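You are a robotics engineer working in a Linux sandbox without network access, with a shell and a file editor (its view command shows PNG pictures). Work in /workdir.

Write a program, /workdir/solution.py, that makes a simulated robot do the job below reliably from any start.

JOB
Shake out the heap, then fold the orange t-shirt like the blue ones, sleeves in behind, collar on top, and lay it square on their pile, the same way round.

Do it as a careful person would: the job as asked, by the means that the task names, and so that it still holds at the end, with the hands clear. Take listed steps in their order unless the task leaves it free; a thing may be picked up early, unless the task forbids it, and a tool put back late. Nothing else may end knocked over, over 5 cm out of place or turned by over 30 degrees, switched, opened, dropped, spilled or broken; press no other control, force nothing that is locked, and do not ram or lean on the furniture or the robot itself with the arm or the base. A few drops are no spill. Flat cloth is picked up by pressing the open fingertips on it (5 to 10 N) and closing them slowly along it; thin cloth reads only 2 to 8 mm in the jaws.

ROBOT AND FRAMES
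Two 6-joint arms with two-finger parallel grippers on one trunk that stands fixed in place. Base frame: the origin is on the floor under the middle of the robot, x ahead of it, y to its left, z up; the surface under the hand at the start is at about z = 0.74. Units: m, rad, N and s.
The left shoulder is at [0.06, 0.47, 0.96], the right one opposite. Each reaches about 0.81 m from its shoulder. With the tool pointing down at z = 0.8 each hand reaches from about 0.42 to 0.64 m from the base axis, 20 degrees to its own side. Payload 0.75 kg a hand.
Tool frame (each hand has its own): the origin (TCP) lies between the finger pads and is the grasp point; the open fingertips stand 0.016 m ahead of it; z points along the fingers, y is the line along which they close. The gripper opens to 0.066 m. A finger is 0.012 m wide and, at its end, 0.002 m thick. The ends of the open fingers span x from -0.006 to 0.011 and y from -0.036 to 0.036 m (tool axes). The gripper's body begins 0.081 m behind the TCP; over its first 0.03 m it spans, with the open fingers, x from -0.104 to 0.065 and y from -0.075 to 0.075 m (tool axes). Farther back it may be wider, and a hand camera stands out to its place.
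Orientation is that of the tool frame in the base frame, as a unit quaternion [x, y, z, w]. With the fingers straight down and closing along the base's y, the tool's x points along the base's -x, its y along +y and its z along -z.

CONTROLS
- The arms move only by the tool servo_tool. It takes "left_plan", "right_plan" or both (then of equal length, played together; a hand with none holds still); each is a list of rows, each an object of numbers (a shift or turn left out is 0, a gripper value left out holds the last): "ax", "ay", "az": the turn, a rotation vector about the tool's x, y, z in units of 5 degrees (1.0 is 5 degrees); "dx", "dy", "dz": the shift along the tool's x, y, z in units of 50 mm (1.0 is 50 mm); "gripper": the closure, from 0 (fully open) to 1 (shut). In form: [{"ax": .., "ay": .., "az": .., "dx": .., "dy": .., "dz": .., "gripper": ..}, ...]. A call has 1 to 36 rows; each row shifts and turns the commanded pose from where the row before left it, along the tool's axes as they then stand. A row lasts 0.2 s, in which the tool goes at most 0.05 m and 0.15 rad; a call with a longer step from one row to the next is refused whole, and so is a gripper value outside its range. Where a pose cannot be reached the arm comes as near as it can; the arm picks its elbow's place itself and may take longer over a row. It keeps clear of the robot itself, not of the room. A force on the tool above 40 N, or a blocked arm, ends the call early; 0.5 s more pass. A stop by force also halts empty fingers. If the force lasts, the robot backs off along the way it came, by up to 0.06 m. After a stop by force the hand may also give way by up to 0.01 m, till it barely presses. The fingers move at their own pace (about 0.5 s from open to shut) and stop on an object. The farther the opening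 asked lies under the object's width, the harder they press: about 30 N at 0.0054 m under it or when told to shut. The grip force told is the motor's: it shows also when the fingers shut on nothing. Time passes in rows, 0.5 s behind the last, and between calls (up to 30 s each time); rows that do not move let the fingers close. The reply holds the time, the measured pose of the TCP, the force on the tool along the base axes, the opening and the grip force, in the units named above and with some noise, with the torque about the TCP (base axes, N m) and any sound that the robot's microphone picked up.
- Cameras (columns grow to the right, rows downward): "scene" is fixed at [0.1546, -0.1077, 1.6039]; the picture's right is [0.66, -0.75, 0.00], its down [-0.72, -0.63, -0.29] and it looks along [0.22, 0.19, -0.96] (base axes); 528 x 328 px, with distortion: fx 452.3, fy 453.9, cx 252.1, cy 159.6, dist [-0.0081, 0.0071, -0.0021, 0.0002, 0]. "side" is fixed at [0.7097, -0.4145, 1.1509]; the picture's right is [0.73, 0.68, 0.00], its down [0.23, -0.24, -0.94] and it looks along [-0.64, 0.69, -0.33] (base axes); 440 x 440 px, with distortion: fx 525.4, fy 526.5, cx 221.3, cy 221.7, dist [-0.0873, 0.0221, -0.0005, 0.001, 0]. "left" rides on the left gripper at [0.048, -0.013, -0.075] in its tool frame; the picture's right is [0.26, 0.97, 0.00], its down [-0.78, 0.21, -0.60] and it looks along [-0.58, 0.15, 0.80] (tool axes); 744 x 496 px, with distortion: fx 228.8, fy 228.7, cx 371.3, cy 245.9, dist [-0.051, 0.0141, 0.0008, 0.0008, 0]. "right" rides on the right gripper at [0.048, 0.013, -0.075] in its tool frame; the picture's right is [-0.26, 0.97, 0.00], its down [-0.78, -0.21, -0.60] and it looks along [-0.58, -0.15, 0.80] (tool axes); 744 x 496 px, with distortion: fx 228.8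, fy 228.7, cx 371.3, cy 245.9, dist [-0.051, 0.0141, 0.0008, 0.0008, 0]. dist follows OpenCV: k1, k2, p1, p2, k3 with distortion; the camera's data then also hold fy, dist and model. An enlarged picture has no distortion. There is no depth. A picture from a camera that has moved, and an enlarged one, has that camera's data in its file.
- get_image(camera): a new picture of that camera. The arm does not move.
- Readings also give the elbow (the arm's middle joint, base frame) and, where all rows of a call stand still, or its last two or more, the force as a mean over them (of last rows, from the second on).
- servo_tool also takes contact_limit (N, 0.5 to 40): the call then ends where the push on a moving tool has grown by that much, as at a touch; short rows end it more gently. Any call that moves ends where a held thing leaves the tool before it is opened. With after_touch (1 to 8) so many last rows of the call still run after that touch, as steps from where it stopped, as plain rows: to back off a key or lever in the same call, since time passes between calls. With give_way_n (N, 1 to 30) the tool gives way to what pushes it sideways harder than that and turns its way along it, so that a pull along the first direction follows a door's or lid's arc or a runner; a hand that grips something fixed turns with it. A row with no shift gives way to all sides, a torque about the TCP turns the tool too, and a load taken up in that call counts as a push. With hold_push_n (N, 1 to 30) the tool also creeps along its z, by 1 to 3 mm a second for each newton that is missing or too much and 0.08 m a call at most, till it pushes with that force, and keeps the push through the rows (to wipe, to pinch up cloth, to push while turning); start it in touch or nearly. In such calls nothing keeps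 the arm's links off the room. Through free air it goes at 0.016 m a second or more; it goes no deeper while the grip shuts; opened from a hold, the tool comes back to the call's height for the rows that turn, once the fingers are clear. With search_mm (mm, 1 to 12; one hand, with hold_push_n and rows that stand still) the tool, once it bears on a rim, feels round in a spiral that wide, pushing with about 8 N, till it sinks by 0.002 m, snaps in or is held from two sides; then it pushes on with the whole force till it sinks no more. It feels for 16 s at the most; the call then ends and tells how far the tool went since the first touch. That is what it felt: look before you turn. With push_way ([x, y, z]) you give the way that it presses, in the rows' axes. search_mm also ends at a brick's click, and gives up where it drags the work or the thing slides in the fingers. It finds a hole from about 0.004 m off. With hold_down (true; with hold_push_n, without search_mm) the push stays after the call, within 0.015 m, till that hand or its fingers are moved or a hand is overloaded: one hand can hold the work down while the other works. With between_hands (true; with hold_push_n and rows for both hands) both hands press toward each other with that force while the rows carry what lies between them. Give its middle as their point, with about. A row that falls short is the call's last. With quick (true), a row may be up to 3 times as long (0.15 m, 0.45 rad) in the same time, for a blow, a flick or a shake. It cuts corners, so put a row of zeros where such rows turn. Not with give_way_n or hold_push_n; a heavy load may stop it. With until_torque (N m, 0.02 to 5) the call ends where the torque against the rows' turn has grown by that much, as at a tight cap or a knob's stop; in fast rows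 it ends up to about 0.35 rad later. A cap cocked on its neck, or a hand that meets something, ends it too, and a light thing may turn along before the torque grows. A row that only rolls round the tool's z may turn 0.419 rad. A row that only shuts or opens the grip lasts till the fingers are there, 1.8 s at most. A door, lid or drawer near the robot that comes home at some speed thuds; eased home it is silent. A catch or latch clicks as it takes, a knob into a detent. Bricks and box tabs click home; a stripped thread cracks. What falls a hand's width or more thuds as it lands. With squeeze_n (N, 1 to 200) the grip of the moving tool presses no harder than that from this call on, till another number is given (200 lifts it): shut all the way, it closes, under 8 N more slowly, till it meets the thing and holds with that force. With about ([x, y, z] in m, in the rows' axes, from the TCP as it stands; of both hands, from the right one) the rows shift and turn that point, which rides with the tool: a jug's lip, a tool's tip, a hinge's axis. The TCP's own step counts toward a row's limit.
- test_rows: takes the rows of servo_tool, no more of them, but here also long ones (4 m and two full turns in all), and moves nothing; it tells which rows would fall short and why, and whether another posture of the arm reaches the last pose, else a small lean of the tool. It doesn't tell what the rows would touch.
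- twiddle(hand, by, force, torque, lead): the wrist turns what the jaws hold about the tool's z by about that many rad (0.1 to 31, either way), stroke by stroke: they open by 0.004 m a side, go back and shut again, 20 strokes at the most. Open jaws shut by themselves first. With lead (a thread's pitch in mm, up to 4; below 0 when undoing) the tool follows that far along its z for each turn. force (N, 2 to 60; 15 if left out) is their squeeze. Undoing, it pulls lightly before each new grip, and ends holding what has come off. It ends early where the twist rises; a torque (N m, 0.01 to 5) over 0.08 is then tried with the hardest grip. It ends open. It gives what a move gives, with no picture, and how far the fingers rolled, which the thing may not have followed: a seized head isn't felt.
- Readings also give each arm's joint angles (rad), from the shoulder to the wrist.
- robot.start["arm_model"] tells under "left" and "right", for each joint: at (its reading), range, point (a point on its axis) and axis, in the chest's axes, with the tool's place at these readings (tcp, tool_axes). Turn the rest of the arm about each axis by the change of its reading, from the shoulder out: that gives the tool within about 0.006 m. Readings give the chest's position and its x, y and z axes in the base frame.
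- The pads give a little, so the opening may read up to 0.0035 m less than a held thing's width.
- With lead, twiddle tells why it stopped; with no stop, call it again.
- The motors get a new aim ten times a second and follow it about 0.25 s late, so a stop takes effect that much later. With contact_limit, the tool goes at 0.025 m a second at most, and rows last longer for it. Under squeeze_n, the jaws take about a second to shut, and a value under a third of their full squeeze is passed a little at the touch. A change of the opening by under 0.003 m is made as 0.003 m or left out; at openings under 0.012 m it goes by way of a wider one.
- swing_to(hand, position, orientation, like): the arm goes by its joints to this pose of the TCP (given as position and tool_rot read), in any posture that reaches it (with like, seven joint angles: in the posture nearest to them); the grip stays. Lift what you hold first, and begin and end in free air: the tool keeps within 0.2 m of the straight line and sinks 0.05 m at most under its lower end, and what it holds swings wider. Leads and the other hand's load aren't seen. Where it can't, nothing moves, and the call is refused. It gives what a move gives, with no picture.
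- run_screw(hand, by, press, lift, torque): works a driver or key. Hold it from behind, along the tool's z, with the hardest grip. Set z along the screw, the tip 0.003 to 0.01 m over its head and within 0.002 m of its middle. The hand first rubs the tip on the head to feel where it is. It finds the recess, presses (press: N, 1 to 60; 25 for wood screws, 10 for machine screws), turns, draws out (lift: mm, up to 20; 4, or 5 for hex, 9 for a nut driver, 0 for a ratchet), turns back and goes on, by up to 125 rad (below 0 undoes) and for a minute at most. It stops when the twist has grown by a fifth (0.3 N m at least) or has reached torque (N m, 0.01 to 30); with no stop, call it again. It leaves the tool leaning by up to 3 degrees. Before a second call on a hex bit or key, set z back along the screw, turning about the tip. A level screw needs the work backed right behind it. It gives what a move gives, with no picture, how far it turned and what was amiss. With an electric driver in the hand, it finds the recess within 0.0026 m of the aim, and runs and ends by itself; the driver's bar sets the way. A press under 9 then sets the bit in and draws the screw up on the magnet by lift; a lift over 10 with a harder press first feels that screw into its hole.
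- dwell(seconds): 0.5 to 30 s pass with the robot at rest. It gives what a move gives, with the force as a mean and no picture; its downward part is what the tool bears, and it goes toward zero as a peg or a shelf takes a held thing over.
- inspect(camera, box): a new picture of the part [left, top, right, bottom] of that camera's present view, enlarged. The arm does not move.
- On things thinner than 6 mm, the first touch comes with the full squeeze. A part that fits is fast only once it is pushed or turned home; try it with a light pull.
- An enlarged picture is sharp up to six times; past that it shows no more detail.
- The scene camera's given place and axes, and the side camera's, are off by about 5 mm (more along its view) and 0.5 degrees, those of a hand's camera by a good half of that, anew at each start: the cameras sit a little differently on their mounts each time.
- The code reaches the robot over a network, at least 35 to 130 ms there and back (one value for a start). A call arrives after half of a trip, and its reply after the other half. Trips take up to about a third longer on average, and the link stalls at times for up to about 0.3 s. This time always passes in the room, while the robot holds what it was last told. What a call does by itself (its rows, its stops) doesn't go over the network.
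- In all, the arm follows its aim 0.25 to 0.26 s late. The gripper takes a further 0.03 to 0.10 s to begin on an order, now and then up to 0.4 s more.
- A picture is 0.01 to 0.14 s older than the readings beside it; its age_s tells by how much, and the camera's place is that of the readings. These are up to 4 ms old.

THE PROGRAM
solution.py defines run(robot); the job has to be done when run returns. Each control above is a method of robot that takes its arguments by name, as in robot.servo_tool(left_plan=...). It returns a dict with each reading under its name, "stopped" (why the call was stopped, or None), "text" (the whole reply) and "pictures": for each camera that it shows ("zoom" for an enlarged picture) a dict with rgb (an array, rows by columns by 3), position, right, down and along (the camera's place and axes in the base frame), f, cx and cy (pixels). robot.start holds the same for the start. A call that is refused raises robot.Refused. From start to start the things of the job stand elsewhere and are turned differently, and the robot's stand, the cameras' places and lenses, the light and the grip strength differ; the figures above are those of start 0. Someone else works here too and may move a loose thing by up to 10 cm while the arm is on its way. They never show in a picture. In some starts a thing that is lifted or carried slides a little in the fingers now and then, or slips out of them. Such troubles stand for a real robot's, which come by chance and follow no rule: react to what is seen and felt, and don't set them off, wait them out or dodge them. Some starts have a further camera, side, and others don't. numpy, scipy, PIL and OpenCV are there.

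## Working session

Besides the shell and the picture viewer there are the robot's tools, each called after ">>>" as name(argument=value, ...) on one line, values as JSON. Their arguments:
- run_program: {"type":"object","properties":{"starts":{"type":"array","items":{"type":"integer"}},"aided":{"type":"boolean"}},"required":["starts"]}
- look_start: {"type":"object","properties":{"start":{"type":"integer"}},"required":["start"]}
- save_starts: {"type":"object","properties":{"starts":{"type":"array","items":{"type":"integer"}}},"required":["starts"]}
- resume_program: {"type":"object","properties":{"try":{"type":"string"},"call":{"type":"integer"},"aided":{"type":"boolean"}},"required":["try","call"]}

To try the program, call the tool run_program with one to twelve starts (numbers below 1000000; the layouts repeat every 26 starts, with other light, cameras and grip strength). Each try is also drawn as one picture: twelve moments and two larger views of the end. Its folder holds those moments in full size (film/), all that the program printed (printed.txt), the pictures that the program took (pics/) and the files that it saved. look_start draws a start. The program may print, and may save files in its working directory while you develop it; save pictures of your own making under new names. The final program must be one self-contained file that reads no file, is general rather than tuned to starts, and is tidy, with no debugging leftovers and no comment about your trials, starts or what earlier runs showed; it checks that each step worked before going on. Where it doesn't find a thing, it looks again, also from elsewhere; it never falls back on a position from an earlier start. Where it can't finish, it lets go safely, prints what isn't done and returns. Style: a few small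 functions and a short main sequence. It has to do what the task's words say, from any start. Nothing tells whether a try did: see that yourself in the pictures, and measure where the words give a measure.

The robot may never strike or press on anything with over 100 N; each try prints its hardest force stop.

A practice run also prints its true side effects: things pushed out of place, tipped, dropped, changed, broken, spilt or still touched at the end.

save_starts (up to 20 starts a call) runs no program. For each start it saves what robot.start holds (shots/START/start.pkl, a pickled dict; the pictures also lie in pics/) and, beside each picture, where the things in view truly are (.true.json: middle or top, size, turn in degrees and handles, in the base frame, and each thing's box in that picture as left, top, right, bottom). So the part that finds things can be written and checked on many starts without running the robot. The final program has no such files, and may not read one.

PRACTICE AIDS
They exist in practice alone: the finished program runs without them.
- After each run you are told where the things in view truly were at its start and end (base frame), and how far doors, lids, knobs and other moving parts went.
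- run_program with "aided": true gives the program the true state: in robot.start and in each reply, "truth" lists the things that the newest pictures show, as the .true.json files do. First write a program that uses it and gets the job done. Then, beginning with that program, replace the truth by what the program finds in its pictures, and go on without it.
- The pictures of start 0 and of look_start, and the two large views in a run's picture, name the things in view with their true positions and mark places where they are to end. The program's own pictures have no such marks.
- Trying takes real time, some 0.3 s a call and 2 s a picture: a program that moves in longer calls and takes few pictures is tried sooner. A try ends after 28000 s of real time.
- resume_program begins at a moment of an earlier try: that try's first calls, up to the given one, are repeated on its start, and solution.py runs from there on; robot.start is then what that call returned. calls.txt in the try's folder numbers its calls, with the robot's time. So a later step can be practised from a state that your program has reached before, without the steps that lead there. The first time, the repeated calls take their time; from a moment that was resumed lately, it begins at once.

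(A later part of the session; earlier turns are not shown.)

```bash
cd /workdir && cat src/e_fold.py src/f_stack.py src/z_main.py; cat dev/hooks.py dev/f1.py mk mkfinal
```

```text
# ---------------------------------------------------------------- folding

STRIP = 0.158                # width after the sides are folded in; the last fold widens it a little
HOLD = 0.055                 # from the collar's top to where the hands take the strip


def turn_over(worker, ends, yaws):
    """Carry the held edge in an arc to these points, turning each hand by its yaw."""
    starts = {hand: worker.arms.tips(hand)[:2] for hand in HANDS}
    turns = {hand: worker.arms.aim[hand].turn for hand in HANDS}
    legs = []
    for share in np.linspace(0, 1, 9)[1:]:
        legs.append({})
        for hand in HANDS:
            way = ends[hand] - starts[hand]
            height = 0.45 * np.linalg.norm(way) * np.sin(np.pi * share) + 0.016 * share
            turn = leaning(-way, 0.3 * share) * yawing(yaws[hand] * share) * turns[hand]
            legs[-1][hand] = tips_at(starts[hand] + way * (1 - np.cos(np.pi * share)) / 2, height, turn)
    worker.move(*legs)
    worker.check(HANDS)


def fold_near_side(worker, shirt):
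    """Turn the flank that the hands hold over onto the back."""
    ends = {hand: shirt.point([held - STRIP, shirt.local(worker.arms.tips(hand)[:2])[1]])
            for hand, held in (("left", 0.178), ("right", 0.128))}
    turn_over(worker, ends, {"left": 0, "right": 0})
    worker.brush_off({hand: shirt.across for hand in HANDS})


def near_crease(chart, shirt):
    """The near side's outline as a line, across against along, and how far it strays from that line."""
    across, along = shirt.local(chart.outline).T
    chosen = (across < -0.04) & (along > 0.03) & (along < 0.36)
    if chosen.sum() < 30:
        raise Trouble("the shirt's near side is not in sight")
    line = np.poly1d(np.polyfit(along[chosen], across[chosen], 1))
    return line, np.abs(across - line(along))[chosen].max()


def skew(turn, way):
    """The yaw that would make the jaws close along this way."""
    return (heading(way) - heading(turn.apply(Y)) + np.pi / 2) % np.pi - np.pi / 2


def smooth_out(worker, shirt):
    """Press on the far shoulder and the hem and draw the hands apart, which pulls the wrinkles out."""
    shirt = Shirt.find(worker.survey(), SPREAD, range(88, 120, 4))
    snap('near',shirt) #dev
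    spots = {"left": shirt.point([0.075, 0.355]), "right": shirt.point([0.095, 0.05])}
    worker.sweep({hand: [spots[hand] + SIDE[hand] * way * shirt.along for way in (0, 0.012, 0.024)] for hand in HANDS}, np.zeros(3))
    worker.lift_off(HANDS)
    return shirt


def fold_far_side(worker, shirt):
    """Take the other sleeve and hem corner and turn them over onto the back."""
    chart = worker.survey()
    shirt = Shirt.find(chart, SPREAD, range(88, 120, 4))
    snap('smooth',shirt) #dev
    crease, stray = near_crease(chart, shirt)
    fits = [shirt.match(chart, Shirt.parts(*names, side=1)) for names in (["hem"], ["side"], ["shoulder", "sleeve", "cuff"])]
    say('fits',np.round(fits,2),round(stray,3),crease([0.03, 0.36]).round(3)) #dev
    expect(not chart.shows_print() and min(fits) > 0.45, "the shirt does not lie flat on its face")
    expect(stray < 0.018 and np.abs(crease([0.03, 0.36]) + STRIP / 2).max() < 0.025, "the near side is not folded straight")
    up = shirt.way(unit([2, 1]))
    grasps = {"left": grasp_at("left", chart.tip(up, shirt.point(HALF_OUTLINE[4])), up, 50),
              "right": grasp_at("right", chart.edge(shirt.point([0.152, 0.018]), shirt.across, 0.04), shirt.across, 50)}
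    worker.pinch(grasps)
    crease = near_crease(worker.glance(), shirt)[0]
    ends = {}
    for hand, width in (("left", STRIP + 0.006), ("right", STRIP)):
        across, along = shirt.local(grasps[hand].spot - 0.011 * grasps[hand].out)
        ends[hand] = worker.arms.tips(hand)[:2] + 2 * (crease(along) + width - across) * shirt.across
    turn_over(worker, ends, {hand: 2 * skew(grasps[hand].turn, shirt.across) for hand in HANDS})
    worker.brush_off({hand: -shirt.across for hand in HANDS})
    return shirt


def find_strip(worker, shirt):
    """The chart and outline of the shirt with both sides folded in."""
    chart = worker.survey()
    strip = Box(GRID[chart.cloth], shirt.angle)
    snap('strip',strip); say('strip',box(strip)) #dev
    expect(abs(strip.width - STRIP - 0.016) < 0.028 and abs(strip.length - LENGTH - 0.01) < 0.03 and strip.fill > 0.83
           and not chart.shows_print(), "the sides are not folded in neatly")
    return chart, strip


def turn_strip(worker, shirt):
    """Slide the strip round so that its collar points at the robot."""
    strip = find_strip(worker, shirt)[1]
    goal = Frame([max(0.45, worker.near_edge + 0.22), -0.05], np.pi)
    worker.slide(strip, goal, {"left": [0, 0.12], "right": [0, -0.12]})
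    return goal


def fold_across(worker, shirt):
    """Take the strip by both sides at its shoulders and turn the collar's half over onto the hem's."""
    chart, strip = find_strip(worker, shirt)
    grasps = {}
    for hand in HANDS:
        out = SIDE[hand] * strip.across
        spot = chart.edge(strip.point([SIDE[hand] * strip.width / 2, strip.length / 2 - HOLD]), out)
        grasps[hand] = Grasp(spot, out, from_aside(-out, 8))
    worker.pinch(grasps, inset=0.015, grip=0.25)
    middle = sum(worker.arms.aim[hand].place[:2] for hand in HANDS) / 2

    def leg(ahead, height, roll, tilt=70, swing=0.0):
        return {hand: Aim(at(middle - ahead * strip.along + width / 2 * grasps[hand].out, height),
                          yawing(swing * SIDE[hand]) * from_aside(-grasps[hand].out, tilt) * yawing(-SIDE[hand] * np.radians(roll)))
                for hand in HANDS}
    back = BEAM + 0.09 - middle[0]
    width = worker.arms.gap() + 0.04
    say('gap',round(width,3)) #dev
    worker.move(leg(back / 2, 0.06, 5, 45), leg(back, 0.09, 40), leg(back + 0.03, 0.11, 80), leg(back + 0.10, 0.115, 115), leg(back + 0.19, 0.11, 135), step=0.03)
    worker.check(HANDS)
    hem = worker.glance().edge(strip.point([0, 0.08 - strip.length / 2]), -strip.along, 0.12)
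    span = (middle - hem) @ strip.along + 0.055 - HOLD
    snap('half',strip) #dev
    worker.move(leg(span - 0.05, 0.09, 145, 66, 0.1), leg(span - 0.01, 0.055, 145, 60, 0.15), leg(span, 0.03, 145, 52, 0.15), step=0.03)
    worker.check(HANDS)
    worker.slip_out({hand: grasp.out for hand, grasp in grasps.items()})
    return Frame(strip.origin, strip.angle - np.pi)


# ---------------------------------------------------------------- stacking

DIAGONAL = np.array([0.63, -0.777])      # the way in which a shirt drawn by its corner keeps square
SIGHT = np.array([-0.025, -0.035, 0.342])    # a point that the right hand's camera sees past the fingers (tool axes)
LIFT = (0.11, 0.13, 0.125, 0.09)


def look_down_on(worker, xy, lean=0.0):
    """The right hand's view of a point, with its fingers leaned to the left by this angle, and its wrist's axes."""
    for more in np.radians(range(0, 50, 3)):
        turn = leaning(at(xy) - shoulder("right"), more) * leaning(Y, lean) * down(0)
        place = at(xy, 0.02) - turn.apply(SIGHT)
        if room("right", place, turn) > 0.01:
            break
    worker.move({"right": Aim(place, turn, 0.0)}, step=0.09, quick=True)
    worker.move({"right": Aim()})
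    return worker.view("right"), wrist_axes("right", worker.arms.pose("right"))


def true_look(worker, xy):
    """The right hand's view of a point, corrected for the wrist's errors."""
    view, axes = look_down_on(worker, xy)
    return view.turned(worker.wrist_errors @ axes)


def near_corner(view, pile):
    """Where a view shows the pile's right side and near end to meet."""
    across, along = pile.local(GRID[biggest(morph(view.read(GRID, 0.035) == BLUE, cv2.MORPH_OPEN, 3))]).T
    side = across[np.abs(along + pile.length / 2 - 0.045) < 0.012]
    end = along[np.abs(across - pile.width / 2 + 0.05) < 0.02]
    if not len(side) or not len(end):
        raise Trouble("the pile is not where it was seen")
    return pile.point([side.max(), end.min()])


def find_pile(worker):
    """The outline of the folded shirts, its length running toward their collars, and how far off it the fingertips find them."""
    scene = worker.view("scene")
    for xy in ((0.47, -0.48), (0.62, -0.25), (0.45, -0.7)):
        blue = biggest(Chart([look_down_on(worker, xy)[0], scene], 0.03).labels == BLUE)
        if blue.sum() * CELL ** 2 > 0.02:
            break
    else:
        raise Trouble("the pile is not in sight")
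    views, axes = zip(*[look_down_on(worker, GRID[blue].mean(0), lean) for lean in (0.44, -0.44, 0)][::-1])
    worker.wrist_errors, board = wrist_errors(views, axes)
    view = views[0].turned(worker.wrist_errors @ axes[0])
    pile = Box(GRID[biggest(view.read(GRID, 0.03) == BLUE)], 0)
    top(view,pile,0.04); say('PILE',box(pile),'board',board.origin.round(3),np.degrees(board.angle).round(1),np.degrees(worker.wrist_errors).round(1)) #dev
    corner, turn = near_corner(view, pile), down(pile.angle)
    worker.move({"right": tips_at(corner + pile.way([0.013, 0.035]), PILE + 0.05, turn)}, step=0.09, quick=True)
    worker.move({"right": Aim()})
    drift = near_corner(worker.view("right"), pile) - corner
    say('drift',drift.round(3)) #dev
    worker.rise(["right"], 0.1)
    if np.linalg.norm(drift) > 0.035:
        raise Trouble("the pile is not where it was seen")
    return pile, drift


def find_packet(worker, xy, angle):
    """The outline of the folded shirt near this point, which has to be of the pile's size, and its near right corner."""
    chart = Chart([true_look(worker, xy)], 0.018)
    packet = Box(GRID[chart.cloth], angle)
    snap('packet',packet); truth(packet); say('packet',box(packet)) #dev
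    expect(abs(packet.width - worker.pile.width) < 0.04 and abs(packet.length - worker.pile.length) < 0.035
           and packet.fill > 0.78 and chart.shows_print(), "the shirt is not folded neatly")
    return packet, chart.tip(packet.way([1, -1]))


def bring_near(worker, packet):
    """Slide the folded shirt to beyond the pile's far left corner, as far ahead as the arm reaches."""
    pile, spot = worker.pile, np.array([0.0, -0.02])
    places = [pile.point([-0.125 - packet.width / 2, ahead]) for ahead in np.arange(0.30, 0.0, -0.01)]
    place = next((xy for xy in places if np.linalg.norm(xy + pile.way(spot) - shoulder("right")[:2]) < 0.715), places[-1])
    goal = Frame(place, pile.angle - 0.8 * max(0, heading(pile.origin - place) - heading(pile.way(DIAGONAL))))
    worker.slide(packet, goal, {"right": spot})
    say('goal',pile.local(goal.origin).round(3),np.degrees(goal.angle-pile.angle).round(1)) #dev
    return goal


def take_corner(worker, packet, corner):
    """Pinch all layers of the folded shirt's corner; gives the held point in the shirt's frame."""
    out = packet.way(unit([1, -1]))
    worker.pinch({"right": Grasp(corner, out, leaning(-out, 0.2) * down(heading(out) + np.pi / 2))}, inset=0.018, grip=0.25)
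    say('held',packet.local(corner - 0.018 * out).round(3),packet.local(worker.arms.tips("right")[:2]).round(3)) #dev
    return packet.local(corner - 0.018 * out)


def draw_over(worker, packet, end):
    """Draw the held corner to this point, so that the shirt goes along its diagonal up over the pile's corner."""
    pile, way = worker.pile, worker.pile.way(DIAGONAL)
    first, aside = (end - worker.arms.tips("right")[:2]) @ np.array([way, leftward(way)]).T
    yaw = heading(packet.way([1, -1])) - np.clip(1.7 * (packet.angle - pile.angle + 0.8 * aside / first), -0.35, 0.35)
    turn = leaning(-toward(yaw), 0.35) * down(yaw + np.pi / 2)

    def leg(before, height):
        swerve = aside * max(0, before - 0.15) / (first - 0.15)
        return {"right": tips_at(end - before * way - swerve * leftward(way), height, turn)}
    say('first %.3f aside %.3f askew %.1f yaw %.1f'%(first,aside,np.degrees(packet.angle-pile.angle),np.degrees(yaw-heading(packet.way([1,-1])))),LIFT) #dev
    worker.rise(["right"], 0.04)
    worker.move(*map(leg, (first - 0.04, 0.25, 0.15, 0.04), LIFT), step=0.025)
    end = end - worker.lag("right")[:2]
    worker.move(leg(0, 0.066), step=0.02)
    worker.check(["right"])
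    worker.move({"right": Aim(grip=0.5)})
    worker.move(leg(-0.02, 0.08), leg(-0.03, 0.15), step=0.025)


def check_pile(worker):
    """Make sure that the shirt lies square on the pile, with its edges on the pile's."""
    pile = worker.pile
    view = true_look(worker, pile.origin)
    chart = Chart([view], PILE + 0.015)
    packet = Box(GRID[chart.cloth], pile.angle)
    ends = np.percentile(pile.local(GRID[chart.cloth]), [0.5, 99.5], axis=0)
    off = ends - np.outer([-0.5, 0.5], [pile.width - 0.006, pile.length - 0.006])
    say('END',box(packet),'off',pile.local(packet.origin).round(3),'turn %.1f'%np.degrees(packet.angle-pile.angle),'edges',off.round(3).tolist()); top(view,pile,PILE+0.015,'end'); truth(pile) #dev
    expect(np.abs(off).max() < 0.025 and abs(packet.angle - pile.angle) < 0.15 and packet.fill > 0.78 and chart.shows_print(),
           "the shirt does not lie square on the pile")


def stack(worker, shirt):
    """Take the folded shirt by a corner and draw it onto the pile."""
    middle = Box(GRID[worker.survey().cloth], shirt.angle).origin
    worker.pile, drift = find_pile(worker)
    goal = bring_near(worker, find_packet(worker, middle, shirt.angle)[0])
    packet, corner = find_packet(worker, goal.origin, goal.angle)
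    held = take_corner(worker, packet, corner)
    try:
        draw_over(worker, packet, worker.pile.point(held + [0.0, 0.003]) + drift)
        check_pile(worker)
    except Trouble as trouble:
        raise Untidy(trouble) from None
    return packet


def clear_pile(worker, _):
    """Lift the shirt off the pile again if it lies on it."""
    if worker.pile is None:
        return
    worker.retire()
    chart = Chart([true_look(worker, worker.pile.origin)], PILE + 0.01)
    over = (np.abs(worker.pile.local(GRID)) < [worker.pile.width / 2 - 0.03, worker.pile.length / 2 - 0.03]).all(-1)
    depth = np.where(over, -chart.distance, -1)
    if depth.max() > 0.015:
        middle, out = GRID[np.unravel_index(depth.argmax(), depth.shape)], -worker.pile.along
        spot = chart.edge(middle, out, 0.2)
        worker.pinch({"right": grasp_at("right", middle, out)._replace(spot=spot, level=PILE + 0.003)}, np.linalg.norm(spot - middle))
        bring_over(worker)


# ---------------------------------------------------------------- the job

STEPS = ((clear_pile, "taking the shirt off the pile again"), (shake_out, "shaking the shirt out"),
         (lay_flat, "spreading it and folding its first side in"), (smooth_out, "smoothing it"),
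         (fold_far_side, "folding its second side in"), (turn_strip, "turning it"),
         (fold_across, "folding it in half"), (stack, "laying it square on the pile"))
ROUNDS, TRIES = 6, 3


def let_go_safely(worker):
    for _ in range(TRIES):
        try:
            return worker.release()
        except Trouble as trouble:
            print(f"Letting go: {trouble}.")


def persist(worker, step, shirt):
    """Do a step, and do it again after a miss or a slip."""
    for left in reversed(range(TRIES)):
        say('STEP',step.__name__,CALLS[0],'t=%.0f'%worker.arms.readings['time']) #dev
        try:
            return step(worker, shirt)
        except Trouble as trouble:
            say('TROUBLE',trouble) #dev
            let_go_safely(worker)
            if isinstance(trouble, Untidy) or not left:
                raise


def work_through(worker, steps=STEPS, shirt=None):
    """Go through the steps once; gives the names of those that are not done."""
    for index, (step, name) in enumerate(steps):
        try:
            shirt = persist(worker, step, shirt)
        except Trouble as trouble:
            print(f"While {name}: {trouble}.")
            return [name for _, name in steps[index:]]
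    return []


def run(robot):
    worker = Worker(robot)
    worker.near_edge = worker.survey().near_edge()
    for worker.round in range(ROUNDS):
        undone = work_through(worker)
        if not undone:
            break
    let_go_safely(worker)
    print("Not done: " + "; ".join(undone) + "." if undone else "The shirt lies folded on the pile.")


import time, sys
LOG=open('log.txt','w'); T0=time.time(); COUNT=[0]
def say(*a): print(*a,file=LOG,flush=True)
def _caller():
    f=sys._getframe(2); n=[]
    while f and len(n)<2:
        if f.f_code.co_name not in('move','play','wrapped','<lambda>'): n.append(f.f_code.co_name)
        f=f.f_back
    return '<'.join(n)
_play=Arms.play
GUARD=[1900]
def guard():
    if time.time()-T0>GUARD[0] or CALLS[0]>1200: say('GUARD'); raise SystemExit
def wrapped(s,poses,quick):
    guard()
    err=''
    try: _play(s,poses,quick)
    except Trouble as e: err='!! '+str(e); raise
    finally:
        r=s.readings; CALLS[0]+=1
        say(f"{CALLS[0]} [{_caller()}] t={r['time']:.1f}",*[f"{h[0]}:{np.round(r[h+'_position'],3).tolist()} e={np.round((s.pose(h).place-poses[-1][h].place)*1000).astype(int).tolist()} o={r[h+'_opening']*1000:.1f} F={r[h+'_ft_force']}" for h in poses[0]],err)
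Arms.play=wrapped; CALLS=[0]; TRUTH={}
def _view(s,camera):
    guard()
    r=s.robot.get_image(camera=camera); CALLS[0]+=1
    for t in sorted(r.get('truth') or [],key=lambda t:(t.get('centre') or [0,0,0])[2]): TRUTH[t['name']]=t
    return View(r['pictures'][camera])
Worker.view=_view
_survey=Worker.survey
def _sv(s,*a,**k):
    c=_survey(s,*a,**k); say('  survey: area %.3f print %s blind %d cam'%(c.area(),c.shows_print(),c.blind_side()),{h:np.round(np.degrees(v),1).tolist() for h,v in s.camera_turn.items()},'real %.0f'%(time.time()-T0)); return c
Worker.survey=_sv
def note(c,shirt=None,marks=()):
    cv2.imwrite('chart_%03d.png'%CALLS[0],draw_chart(c,shirt,marks))
_es=Worker.edge_shift
def _e(s,h,g):
    v=_es(s,h,g); say('  edge shift',h,round(v@g.out*1000),round(v@leftward(g.out)*1000),'spot',np.round(g.spot,3),'lean',round(np.degrees(np.arccos(min(1,-g.turn.apply(Z)[2])))),'off',round(np.degrees(np.arccos(min(1,abs(g.turn.apply(Y)[:2]@g.out)))))); return v
Worker.edge_shift=_e
np.set_printoptions(suppress=True,linewidth=200)
def begin(robot):
    if 'time' not in robot.start: robot.start.update(robot.servo_tool(left_plan=[{}]))
    return Worker(robot)
_gl=Worker.glance
def _g(s):
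    return _gl(s)
Worker.glance=_g
def box(b): return np.round([*b.origin,np.degrees(b.angle),b.width,b.length,b.fill],3).tolist()
def profile(chart, shirt):
    for side in (1,-1):
        try: say('  profile',side,[round(1000*abs(shirt.local(chart.edge(shirt.point([side*0.1,v]),side*shirt.across,0.2))[0])) for v in np.arange(0.02,0.40,0.04)])
        except Trouble: say('  profile fails')
def expect(fact,complaint):
    if not fact: say('  NO:',complaint); raise Untidy(complaint)
_vi=View.__init__
def _vinit(s,p): _vi(s,p); s.rgb=p['rgb']
View.__init__=_vinit
def top(view,frame,height,name='top'):
    g=np.stack(np.meshgrid(np.arange(-.17,.17,.00075),np.arange(.17,-.17,-.00075)),-1); v=copy.copy(view); out=[]
    for c in (2,1,0):
        v.labels=np.ascontiguousarray(view.rgb[...,c]); out.append(v.read(frame.point(g),height))
    im=cv2.GaussianBlur(np.dstack(out),(0,0),0.9); P=lambda a,b:(int((a+.17)/.00075),int((.17-b)/.00075))
    cv2.rectangle(im,P(-.0945,.1145),P(.0945,-.1145),(0,255,255),1)
    for d in (-.025,.025): cv2.rectangle(im,P(-.0945-d,.1145+d),P(.0945+d,-.1145-d),(255,255,255),1)
    cv2.imwrite('%s_%03d.png'%(name,CALLS[0]),im)
_ci=Chart.__init__; LAST=[None]
def _cinit(s,views,*a): _ci(s,views,*a); LAST[0]=list(views)
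Chart.__init__=_cinit
def snap(tag,frame):
    mid=frame.point([0,0.21]) if isinstance(frame,Shirt) else frame.origin; f=Frame(mid,frame.angle)
    R=0.16 if tag in('packet','moved') else 0.27; k=2*R/360
    g=f.point(np.stack(np.meshgrid(np.arange(360)*k-R,R-np.arange(360)*k),-1)); im=np.zeros((360,360,3),'u1')
    for view in LAST[0]:
        v=copy.copy(view); out=[]
        for c in (2,1,0):
            v.labels=np.maximum(1,cv2.resize(view.rgb[...,c],None,fx=3,fy=3,interpolation=cv2.INTER_CUBIC)); v.lens=view.lens*3+[[0,0,1],[0,0,1],[0,0,0]]; out.append(v.read(g,0.018 if R<0.2 else 0.004))
        hole=im.max(-1)==0; im[hole]=np.dstack(out)[hole]
    P=lambda p:(int((p[0]+R)/k),int((R-p[1])/k))
    if isinstance(frame,Shirt):
        for p in Shirt.POINTS[::2]: cv2.circle(im,P(p-[0,0.21]),0,(255,255,0),-1)
        for x in(-.087,.087): cv2.line(im,P((x,-.27)),P((x,-.23)),(0,255,255)); cv2.line(im,P((x,.27)),P((x,.22)),(0,255,255))
    elif tag in('packet','moved'): cv2.rectangle(im,P((-.0945,.1145)),P((.0945,-.1145)),(0,255,255),1)
    else: cv2.rectangle(im,P((-.09,.2125)),P((.09,-.2125)),(0,255,255),1)
    cv2.imwrite('snap_%03d_%s.png'%(CALLS[0],tag),im)
def truth(frame):
    t=TRUTH.get('orange t-shirt')
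    if t: say('  truth neck',frame.local(np.array(t['neck'][:2])).round(3),'own',[frame.local(np.array(p[:2])).round(3).tolist() for p in t['own_corners']],'top',t['top_z'],'RECT',*[rect(TRUTH[k]) for k in ('orange t-shirt','folded blue t-shirt') if k in TRUTH])
def profile(chart, box):
    for side in (-1,1):
        try: say('  profile',side,[round(1000*abs(box.local(chart.edge(box.point([side*0.08,v]),side*box.across,0.08))[0])) for v in np.arange(-0.18,0.19,0.045)])
        except Trouble: say('  profile fails')
def watch(w,target):
    place=np.array([0.42,-0.02,1.13]); way=unit(at(target,0.03)-place)
    turn=leaning(way,np.arccos(-way[2]))*down(np.pi/2)
    w.move({'left':Aim(place,turn,0.0)},step=0.09,quick=True)
    w.eye=w.view('left')
def peek(w,xy,size=0.26,height=0.04):
    v=w.eye; s=v.axes@(at(xy,height)-v.place); c=v.lens[:2,2]+s[:2]/s[2]*v.lens[0,0]; r=size/s[2]*v.lens[0,0]
    w.robot.inspect(camera='left',box=[int(np.clip(k,0,m)) for k,m in zip([*(c-r),*(c+r)],(743,495,743,495))]); CALLS[0]+=1

def rect(t):
    if 'corners' not in t: return {k:v for k,v in t.items() if k not in('box','name')}
    return np.round(t['corners'],3)[:,:2].tolist()
ROUNDS=3
GUARD[0]=1650
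#!/bin/bash
cd /workdir; cat src/[a-z]_*.py dev/draw.py dev/hooks.py "$@" > solution.py; python3 -m py_compile solution.py; date
#!/bin/bash
cd /workdir; cat src/[a-z]_*.py | grep -v '#dev$' > solution.py; python3 -m py_compile solution.py; python3 -m pyflakes solution.py 2>/dev/null; grep -nE "\b(say|snap|note|top|box|truth|peek|watch)\(" solution.py; wc -l solution.py; date
```

```bash
cd /workdir && ls; ls dev | head -80; cat sum brief snaps sc; cat dev/draw.py; ls runs/065_start66 runs/065_start66/pics | head -60
```

```text
__pycache__
brief
ch
charts
dev
e
ee
ef
eg
ez
m_scene.png
mk
mkfinal
old
pics
runs
sc
shots
show
snaps
solution.py
src
start0
sum
t.png
t1.png
z
zoom
c1.py
draw.py
e1.py
e10.py
e11.py
e12.py
e13.py
e14.py
e15.py
e16.py
e2.py
e3.py
e4.py
e5.py
e6.py
e7.py
e8.py
e9.py
f1.py
hooks.py
lib0.py
lib1.py
lib2.py
lib3.py
lib4.py
lib5.py
lib6.py
m1.py
m2.py
m3.py
m4.py
m5.py
m6.py
n0.py
n1.py
n10.py
n2.py
n3.py
n4.py
n5.py
n6.py
n7.py
n8.py
n9.py
off.py
p1.py
p2.py
p3.py
p4.py
pile_off.py
q1.py
r1.py
r2.py
r3.py
r4.py
r5.py
r6.py
rect.py
see.py
sheet.py
tables.py
topv.py
#!/bin/bash
date; for d in $(ls -d /workdir/runs/$1_*); do echo "== $d"; grep -E "${2:-TROUBLE|!!|^END|^drift|^first|^held|GUARD|^flank|^top|^strip|^packet}" $d/log.txt | head -40 | sed -E 's/ [lr]:\[.*!!/ !!/' | cut -c1-140; grep -A12 Traceback $d/printed.txt | tail -5; done
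#!/bin/bash
date; for d in $(ls -d /workdir/runs/$1_*); do echo "== $d"; grep -v '^[0-9]* \[[^!]*$' $d/log.txt | sed -E 's/ F=\[[^]]*\]//g' | head -150 | cut -c1-${2:-150}; done
#!/usr/bin/env python3
# snaps RUN tags(comma; tag or tag:index) [size] [starts] : one column per start, one row per tag
import sys,glob,cv2,numpy as np
run=sys.argv[1]; tags=sys.argv[2].split(','); S=int(sys.argv[3]) if len(sys.argv)>3 else 300
ds=sorted(glob.glob(f'/workdir/runs/{run}_*'),key=lambda d:int(d.split('start')[-1]))
if len(sys.argv)>4: ds=[d for d in ds if d.split('start')[-1] in sys.argv[4].split(',')]
per=max(1,min(len(ds),2000//S)); rows=[]
for k in range(0,len(ds),per):
  for tag in tags:
    name,_,i=tag.partition(':'); row=[]
    for d in ds[k:k+per]:
        fs=sorted(glob.glob(d+(f'/{name}_*.png' if name in('top','end') else f'/snap_*_{name}.png')))
        try: f=fs[int(i or -1)]; im=cv2.resize(cv2.imread(f),(S,S),interpolation=cv2.INTER_AREA); cv2.putText(im,d.split('start')[-1]+' '+f.split('/')[-1][4:-4],(2,12),0,.42,(0,255,255))
        except IndexError: im=np.zeros((S,S,3),'u1')
        row.append(im)
    rows.append(np.hstack(row+[row[0]*0]*(per-len(row))))
cv2.imwrite('/workdir/t.png',np.vstack(rows))
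#!/usr/bin/env python3
# sc RUN starts [first] [n] [W] : scene pictures
import sys,glob,cv2,numpy as np
run=sys.argv[1]; a=int(sys.argv[3]) if len(sys.argv)>3 else 0; n=int(sys.argv[4]) if len(sys.argv)>4 else 6; W=int(sys.argv[5]) if len(sys.argv)>5 else 330; rows=[]
for s in sys.argv[2].split(','):
    d=f'/workdir/runs/{run}_start{s}'; ims=[]
    for f in sorted(glob.glob(d+'/pics/*scene.png'))[a:a+n]:
        im=cv2.imread(f); im=cv2.resize(im,(W,int(W*328/528)),interpolation=cv2.INTER_AREA); cv2.putText(im,s+' '+f.split('/')[-1][:3],(2,12),0,.45,(0,255,255)); ims.append(im)
    if ims: rows.append(np.hstack(ims))
W=max(r.shape[1] for r in rows)
cv2.imwrite('/workdir/t.png',np.vstack([np.pad(r,((0,0),(0,W-r.shape[1]),(0,0))) for r in rows]))
def draw_chart(chart,shirt=None,marks=(),box=(0.15,0.85,-0.45,0.45)):
    pal=np.array([[0,0,0],[90,130,90],[110,170,210],[40,130,240],[200,80,40],[255,255,255]],'u1')
    im=pal[chart.labels]; im[chart.cloth&~np.isin(chart.labels,(ORANGE,BLUE,WHITE))]=(120,0,120)
    im[rim(chart.cloth,chart.table,7)]=(0,0,160)
    c=lambda p: tuple(np.round((np.asarray(p)[:2]-CORNER)/CELL).astype(int)[::-1].tolist())
    if shirt is not None:
        for p in shirt.point(Shirt.POINTS): cv2.circle(im,c(p),0,(255,255,0),-1)
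    for p in marks: cv2.circle(im,c(p),3,(255,0,255),1)
    (j0,i0),(j1,i1)=c((box[0],box[2])),c((box[1],box[3]))
    return im[i0:i1,j0:j1][::-1,::-1].copy()
runs/065_start66:
calls.txt
film
film.png
log.txt
pics
printed.txt
snap_046_flank.png
snap_050_flank.png
snap_067_spread.png
snap_072_flank.png
snap_126_flank.png
snap_131_flank.png
snap_133_flank.png
solution.py

runs/065_start66/pics:
000_left.json
000_left.png
000_right.json
000_right.png
000_scene.json
000_scene.png
000_side.json
000_side.png
002_scene.json
002_scene.png
003_scene.json
003_scene.png
004_scene.json
004_scene.png
007_left.json
007_left.png
016_scene.json
016_scene.png
019_right.json
019_right.png
032_scene.json
032_scene.png
035_left.json
035_left.png
053_scene.json
053_scene.png
054_left.json
054_left.png
058_scene.json
058_scene.png
061_left.json
061_left.png
062_right.json
062_right.png
079_scene.json
079_scene.png
085_scene.json
085_scene.png
086_scene.json
086_scene.png
087_scene.json
087_scene.png
090_right.json
```

```bash
cd /workdir && for s in 65 66 72; do echo == $s; grep -E "STEP|TROUBLE|real|END|first|goal|held" runs/065_start$s/log.txt | cut -c1-190 | head -60; done
```

```text
== 65
  survey: area 0.030 print False blind 0 cam {'left': [0.0, 0.0, 0.0], 'right': [0.0, 0.0, 0.0]} real 2
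STEP clear_pile 2 t=2
STEP shake_out 2 t=2
  survey: area 0.030 print False blind 0 cam {'left': [0.0, 0.0, 0.0], 'right': [0.0, 0.0, 0.0]} real 2
  survey: area 0.030 print False blind 0 cam {'left': [0.0, 0.0, 0.0], 'right': [0.0, 0.0, 0.0]} real 5
STEP lay_flat 42 t=66
  survey: area 0.088 print True blind -1 cam {'left': [-2.8, -1.0, 2.4], 'right': [0.0, 0.0, 0.0]} real 560
STEP smooth_out 62 t=102
  survey: area 0.103 print False blind 0 cam {'left': [-2.8, -1.0, 2.4], 'right': [0.0, 0.0, 0.0]} real 851
STEP fold_far_side 68 t=110
  survey: area 0.104 print False blind 0 cam {'left': [-2.8, -1.0, 2.4], 'right': [0.0, 0.0, 0.0]} real 877
STEP turn_strip 80 t=124
  survey: area 0.067 print False blind 0 cam {'left': [-2.8, -1.0, 2.4], 'right': [0.0, 0.0, 0.0]} real 958
STEP fold_across 87 t=136
  survey: area 0.068 print False blind -1 cam {'left': [-2.5, -1.5, 1.4], 'right': [-1.3, -1.0, 1.5]} real 1057
STEP stack 102 t=157
  survey: area 0.040 print True blind 0 cam {'left': [-2.5, -1.5, 1.4], 'right': [-1.3, -1.0, 1.5]} real 1200
goal [-0.226  0.3  ] 0.0
held [ 0.058 -0.093] [ 0.058 -0.094]
first 0.370 aside -0.010 askew 3.0 yaw -3.0 (0.11, 0.13, 0.125, 0.09)
END [0.459, -0.549, 5.855, 0.203, 0.218, 0.848] off [-0.011  0.003] turn 6.2 edges [[-0.022, 0.008], [-0.004, -0.001]]
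== 66
  survey: area 0.031 print False blind 0 cam {'left': [0.0, 0.0, 0.0], 'right': [0.0, 0.0, 0.0]} real 3
STEP clear_pile 2 t=2
STEP shake_out 2 t=2
  survey: area 0.031 print False blind 0 cam {'left': [0.0, 0.0, 0.0], 'right': [0.0, 0.0, 0.0]} real 4
  survey: area 0.031 print False blind 0 cam {'left': [0.0, 0.0, 0.0], 'right': [0.0, 0.0, 0.0]} real 7
STEP lay_flat 43 t=66
  survey: area 0.081 print False blind 0 cam {'left': [-3.8, -1.1, 4.7], 'right': [0.0, 0.0, 0.0]} real 457
TROUBLE the right hand has not got the hem's corner
STEP lay_flat 49 t=73
  survey: area 0.084 print False blind 0 cam {'left': [-3.8, -1.1, 4.7], 'right': [0.0, 0.0, 0.0]} real 476
TROUBLE the shirt does not lie flat on its face
STEP lay_flat 71 t=112
  survey: area 0.052 print False blind 0 cam {'left': [-3.8, -1.1, 4.7], 'right': [0.0, 0.0, 0.0]} real 683
TROUBLE the shirt has not fallen open
STEP clear_pile 72 t=112
STEP shake_out 72 t=112
  survey: area 0.052 print False blind 0 cam {'left': [-3.8, -1.1, 4.7], 'right': [0.0, 0.0, 0.0]} real 684
  survey: area 0.052 print False blind 0 cam {'left': [-3.8, -1.1, 4.7], 'right': [0.0, 0.0, 0.0]} real 686
  survey: area 0.031 print False blind 0 cam {'left': [-3.8, -1.1, 4.7], 'right': [0.0, 0.0, 0.0]} real 796
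STEP lay_flat 123 t=194
  survey: area 0.074 print False blind 0 cam {'left': [-4.2, -1.2, 4.6], 'right': [0.0, 0.0, 0.0]} real 1298
TROUBLE the shirt is not where it should be
STEP lay_flat 129 t=201
  survey: area 0.075 print False blind 0 cam {'left': [-4.2, -1.4, 4.1], 'right': [0.0, 0.0, 0.0]} real 1331
TROUBLE the shirt is not where it should be
STEP lay_flat 131 t=201
  survey: area 0.075 print False blind 0 cam {'left': [-4.2, -1.4, 4.1], 'right': [0.0, 0.0, 0.0]} real 1334
TROUBLE the shirt is not where it should be
STEP clear_pile 133 t=201
STEP shake_out 133 t=201
  survey: area 0.075 print False blind 0 cam {'left': [-4.2, -1.4, 4.2], 'right': [0.0, 0.0, 0.0]} real 1338
  survey: area 0.075 print False blind 0 cam {'left': [-4.2, -1.4, 4.1], 'right': [0.0, 0.0, 0.0]} real 1342
== 72
  survey: area 0.030 print False blind 0 cam {'left': [0.0, 0.0, 0.0], 'right': [0.0, 0.0, 0.0]} real 2
STEP clear_pile 2 t=2
STEP shake_out 2 t=2
  survey: area 0.030 print False blind 0 cam {'left': [0.0, 0.0, 0.0], 'right': [0.0, 0.0, 0.0]} real 3
  survey: area 0.030 print False blind 0 cam {'left': [0.0, 0.0, 0.0], 'right': [0.0, 0.0, 0.0]} real 6
STEP lay_flat 42 t=68
  survey: area 0.103 print True blind -1 cam {'left': [1.5, -1.0, 0.3], 'right': [0.0, 0.0, 0.0]} real 461
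STEP smooth_out 64 t=103
  survey: area 0.103 print False blind 0 cam {'left': [1.5, -1.0, 0.3], 'right': [0.0, 0.0, 0.0]} real 678
STEP fold_far_side 70 t=110
  survey: area 0.105 print False blind 0 cam {'left': [1.5, -1.0, 0.3], 'right': [0.0, 0.0, 0.0]} real 702
STEP turn_strip 82 t=126
  survey: area 0.070 print False blind 0 cam {'left': [1.5, -1.0, 0.3], 'right': [0.0, 0.0, 0.0]} real 791
STEP fold_across 89 t=138
  survey: area 0.070 print False blind 0 cam {'left': [1.5, -1.0, 0.3], 'right': [0.0, 0.0, 0.0]} real 869
STEP stack 102 t=159
  survey: area 0.040 print True blind 0 cam {'left': [1.5, -1.0, 0.3], 'right': [0.0, 0.0, 0.0]} real 1020
goal [-0.227  0.3  ] 0.0
held [ 0.065 -0.087] [ 0.066 -0.08 ]
first 0.386 aside -0.016 askew 2.2 yaw -0.4 (0.11, 0.13, 0.125, 0.09)
END [0.448, -0.552, 10.911, 0.204, 0.223, 0.857] off [-0.005 -0.011] turn 10.0 edges [[-0.018, -0.013], [0.001, -0.012]]
TROUBLE the shirt does not lie square on the pile
STEP clear_pile 146 t=210
STEP shake_out 160 t=239
  survey: area 0.029 print False blind 0 cam {'left': [2.4, 1.1, 2.4], 'right': [0.0, 0.0, 0.0]} real 1460
  survey: area 0.029 print False blind 0 cam {'left': [2.4, 1.3, 2.7], 'right': [0.0, 0.0, 0.0]} real 1463
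  survey: area 0.026 print False blind -1 cam {'left': [3.2, 1.1, 3.0], 'right': [-1.5, 8.4, -10.0]} real 1573
```

```bash
cd /workdir && ./sc 065 66,75,76,68,71 2 9 220; cp t.png t1.png; ./snaps 065 flank:0,flank:1,spread:0,flank:2,flank:3 280 66,75,76,68,71,64; ./sum 065 '^flank|^top|^spread|TROUBLE|diagonal' | head -120
```

```text
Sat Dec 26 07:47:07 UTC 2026
== /workdir/runs/065_start64
top -1 188 0.336 0.03049375
diagonal 0.481
flank 0.48 61 [0.133 0.006]
spread [ 0.465 -0.219] 104 0.89 False [array([-0.134,  0.355]), array([-0.115, -0.008])]
TROUBLE the shirt does not lie square on the pile
top 1 352 0.42857142857142855 0.03386875
== /workdir/runs/065_start65
top -1 193 0.35964912280701755 0.0301125
diagonal 0.455
flank 0.92 49 [0.126 0.039]
spread [ 0.467 -0.248] 104 0.92 False [array([-0.131,  0.359]), array([-0.107,  0.041])]
== /workdir/runs/065_start66
top 1 96 0.39805825242718446 0.031375
diagonal 0.473
flank 0.65 112 [-0.097 -0.004]
TROUBLE the right hand has not got the hem's corner
flank 0.65 112 [-0.063 -0.258]
spread [ 0.405 -0.263] 87 0.73 True [array([-0.176,  0.348]), array([-0.049,  0.002])]
TROUBLE the shirt does not lie flat on its face
flank 0.5 26 [0.362 0.178]
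TROUBLE the shirt has not fallen open
top 1 204 0.552 0.05245625
diagonal 0.421
flank 0.58 52 [0.139 0.033]
TROUBLE the shirt is not where it should be
flank 0.59 46 [ 0.414 -0.039]
TROUBLE the shirt is not where it should be
flank 0.59 46 [ 0.414 -0.039]
TROUBLE the shirt is not where it should be
top 1 45 0.576 0.074675
== /workdir/runs/065_start67
top -1 188 0.45263157894736844 0.02966875
diagonal 0.468
flank 0.98 45 [0.126 0.037]
spread [ 0.492 -0.228] 106 0.58 False [array([-0.127,  0.355]), array([-0.112,  0.021])]
TROUBLE the shirt does not lie square on the pile
top -1 118 0.46296296296296297 0.03281875
== /workdir/runs/065_start68
top -1 199 0.42424242424242425 0.029587500000000003
diagonal 0.469
flank 0.83 52 [0.125 0.029]
spread [ 0.354 -0.235] 96 0.36 False [array([-0.072,  0.321]), array([-0.004, -0.001])]
TROUBLE the shirt does not lie flat on its face
flank 0.59 23 [0.396 0.215]
TROUBLE the left hand cannot get at [ 0.49 -0.13]
flank 0.59 23 [0.396 0.214]
TROUBLE the left hand cannot get at [ 0.49 -0.13]
top -1 0 0.6494845360824743 0.04363125
diagonal 0.449
flank 0.42 40 [0.128 0.146]
TROUBLE the shirt is not where it should be
flank 0.53 27 [0.41 0.21]
TROUBLE the shirt has not fallen open
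top -1 299 0.6942148760330579 0.06933125
== /workdir/runs/065_start70
top 1 242 0.336 0.030675
diagonal 0.505
flank 0.95 43 [0.139 0.029]
spread [ 0.457 -0.223] 107 0.85 False [array([-0.112,  0.349]), array([-0.105,  0.012])]
== /workdir/runs/065_start71
top -1 10 0.45652173913043476 0.030750000000000003
TROUBLE stopped in row 3 (left hand): the held thing left the tool; the commanded pose is now the measured one
top 1 16 0.41025641025641024 0.0297
diagonal 0.408
flank 0.44 60 [0.081 0.115]
TROUBLE the right hand has not got the hem's corner
flank 0.46 60 [ 0.32  -0.036]
TROUBLE the shirt has not fallen open
top -1 298 0.608 0.08056250000000001
diagonal 0.464
flank 0.55 34 [0.144 0.036]
spread [ 0.442 -0.338] 94 0.44 False [array([-0.158,  0.43 ]), array([-0.081,  0.106])]
TROUBLE the shirt does not lie flat on its face
flank 0.7 16 [0.428 0.242]
TROUBLE the shirt is not where it should be
flank 0.68 17 [0.425 0.242]
TROUBLE the shirt is not where it should be
top 1 16 0.6826923076923077 0.044025
== /workdir/runs/065_start72
top -1 185 0.3793103448275862 0.030056250000000003
diagonal 0.477
flank 0.94 42 [0.126 0.036]
spread [ 0.463 -0.247] 102 0.96 False [array([-0.14 ,  0.372]), array([-0.107,  0.019])]
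TROUBLE the shirt does not lie square on the pile
top 1 56 0.35294117647058826 0.02873125
== /workdir/runs/065_start73
top 1 249 0.328 0.030725000000000002
diagonal 0.522
flank 0.97 43 [0.124 0.039]
spread [ 0.481 -0.245] 105 0.84 False [array([-0.138,  0.377]), array([-0.123,  0.033])]
TROUBLE the shirt does not lie square on the pile
top 1 313 0.3592233009708738 0.03294375
== /workdir/runs/065_start74
top -1 190 0.352 0.030725000000000002
diagonal 0.441
flank 0.98 49 [0.133 0.011]
spread [ 0.47  -0.234] 103 0.85 False [array([-0.146,  0.357]), array([-0.116,  0.017])]
TROUBLE the shirt does not lie square on the pile
top 1 33 0.3592233009708738 0.02589375
== /workdir/runs/065_start75
top 1 89 0.36633663366336633 0.02995625
diagonal 0.446
flank 0.91 116 [-0.111 -0.008]
TROUBLE the right hand has not got the hem's corner
flank 0.91 116 [-0.049 -0.257]
spread [ 0.481 -0.226] 101 0.93 True [array([-0.166,  0.354]), array([-0.129,  0.   ])]
TROUBLE the shirt does not lie flat on its face
flank 0.55 14 [0.488 0.266]
TROUBLE the shirt has not fallen open
top -1 339 0.5504587155963303 0.05291875
diagonal 0.428
flank 0.36 12 [0.224 0.12 ]
TROUBLE the shirt has not fallen open
top -1 314 0.84 0.09106875
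diagonal 0.487
flank 0.62 30 [0.169 0.013]
TROUBLE the left hand cannot get at [ 0.58 -0.04]
flank 0.58 31 [0.4   0.061]
```

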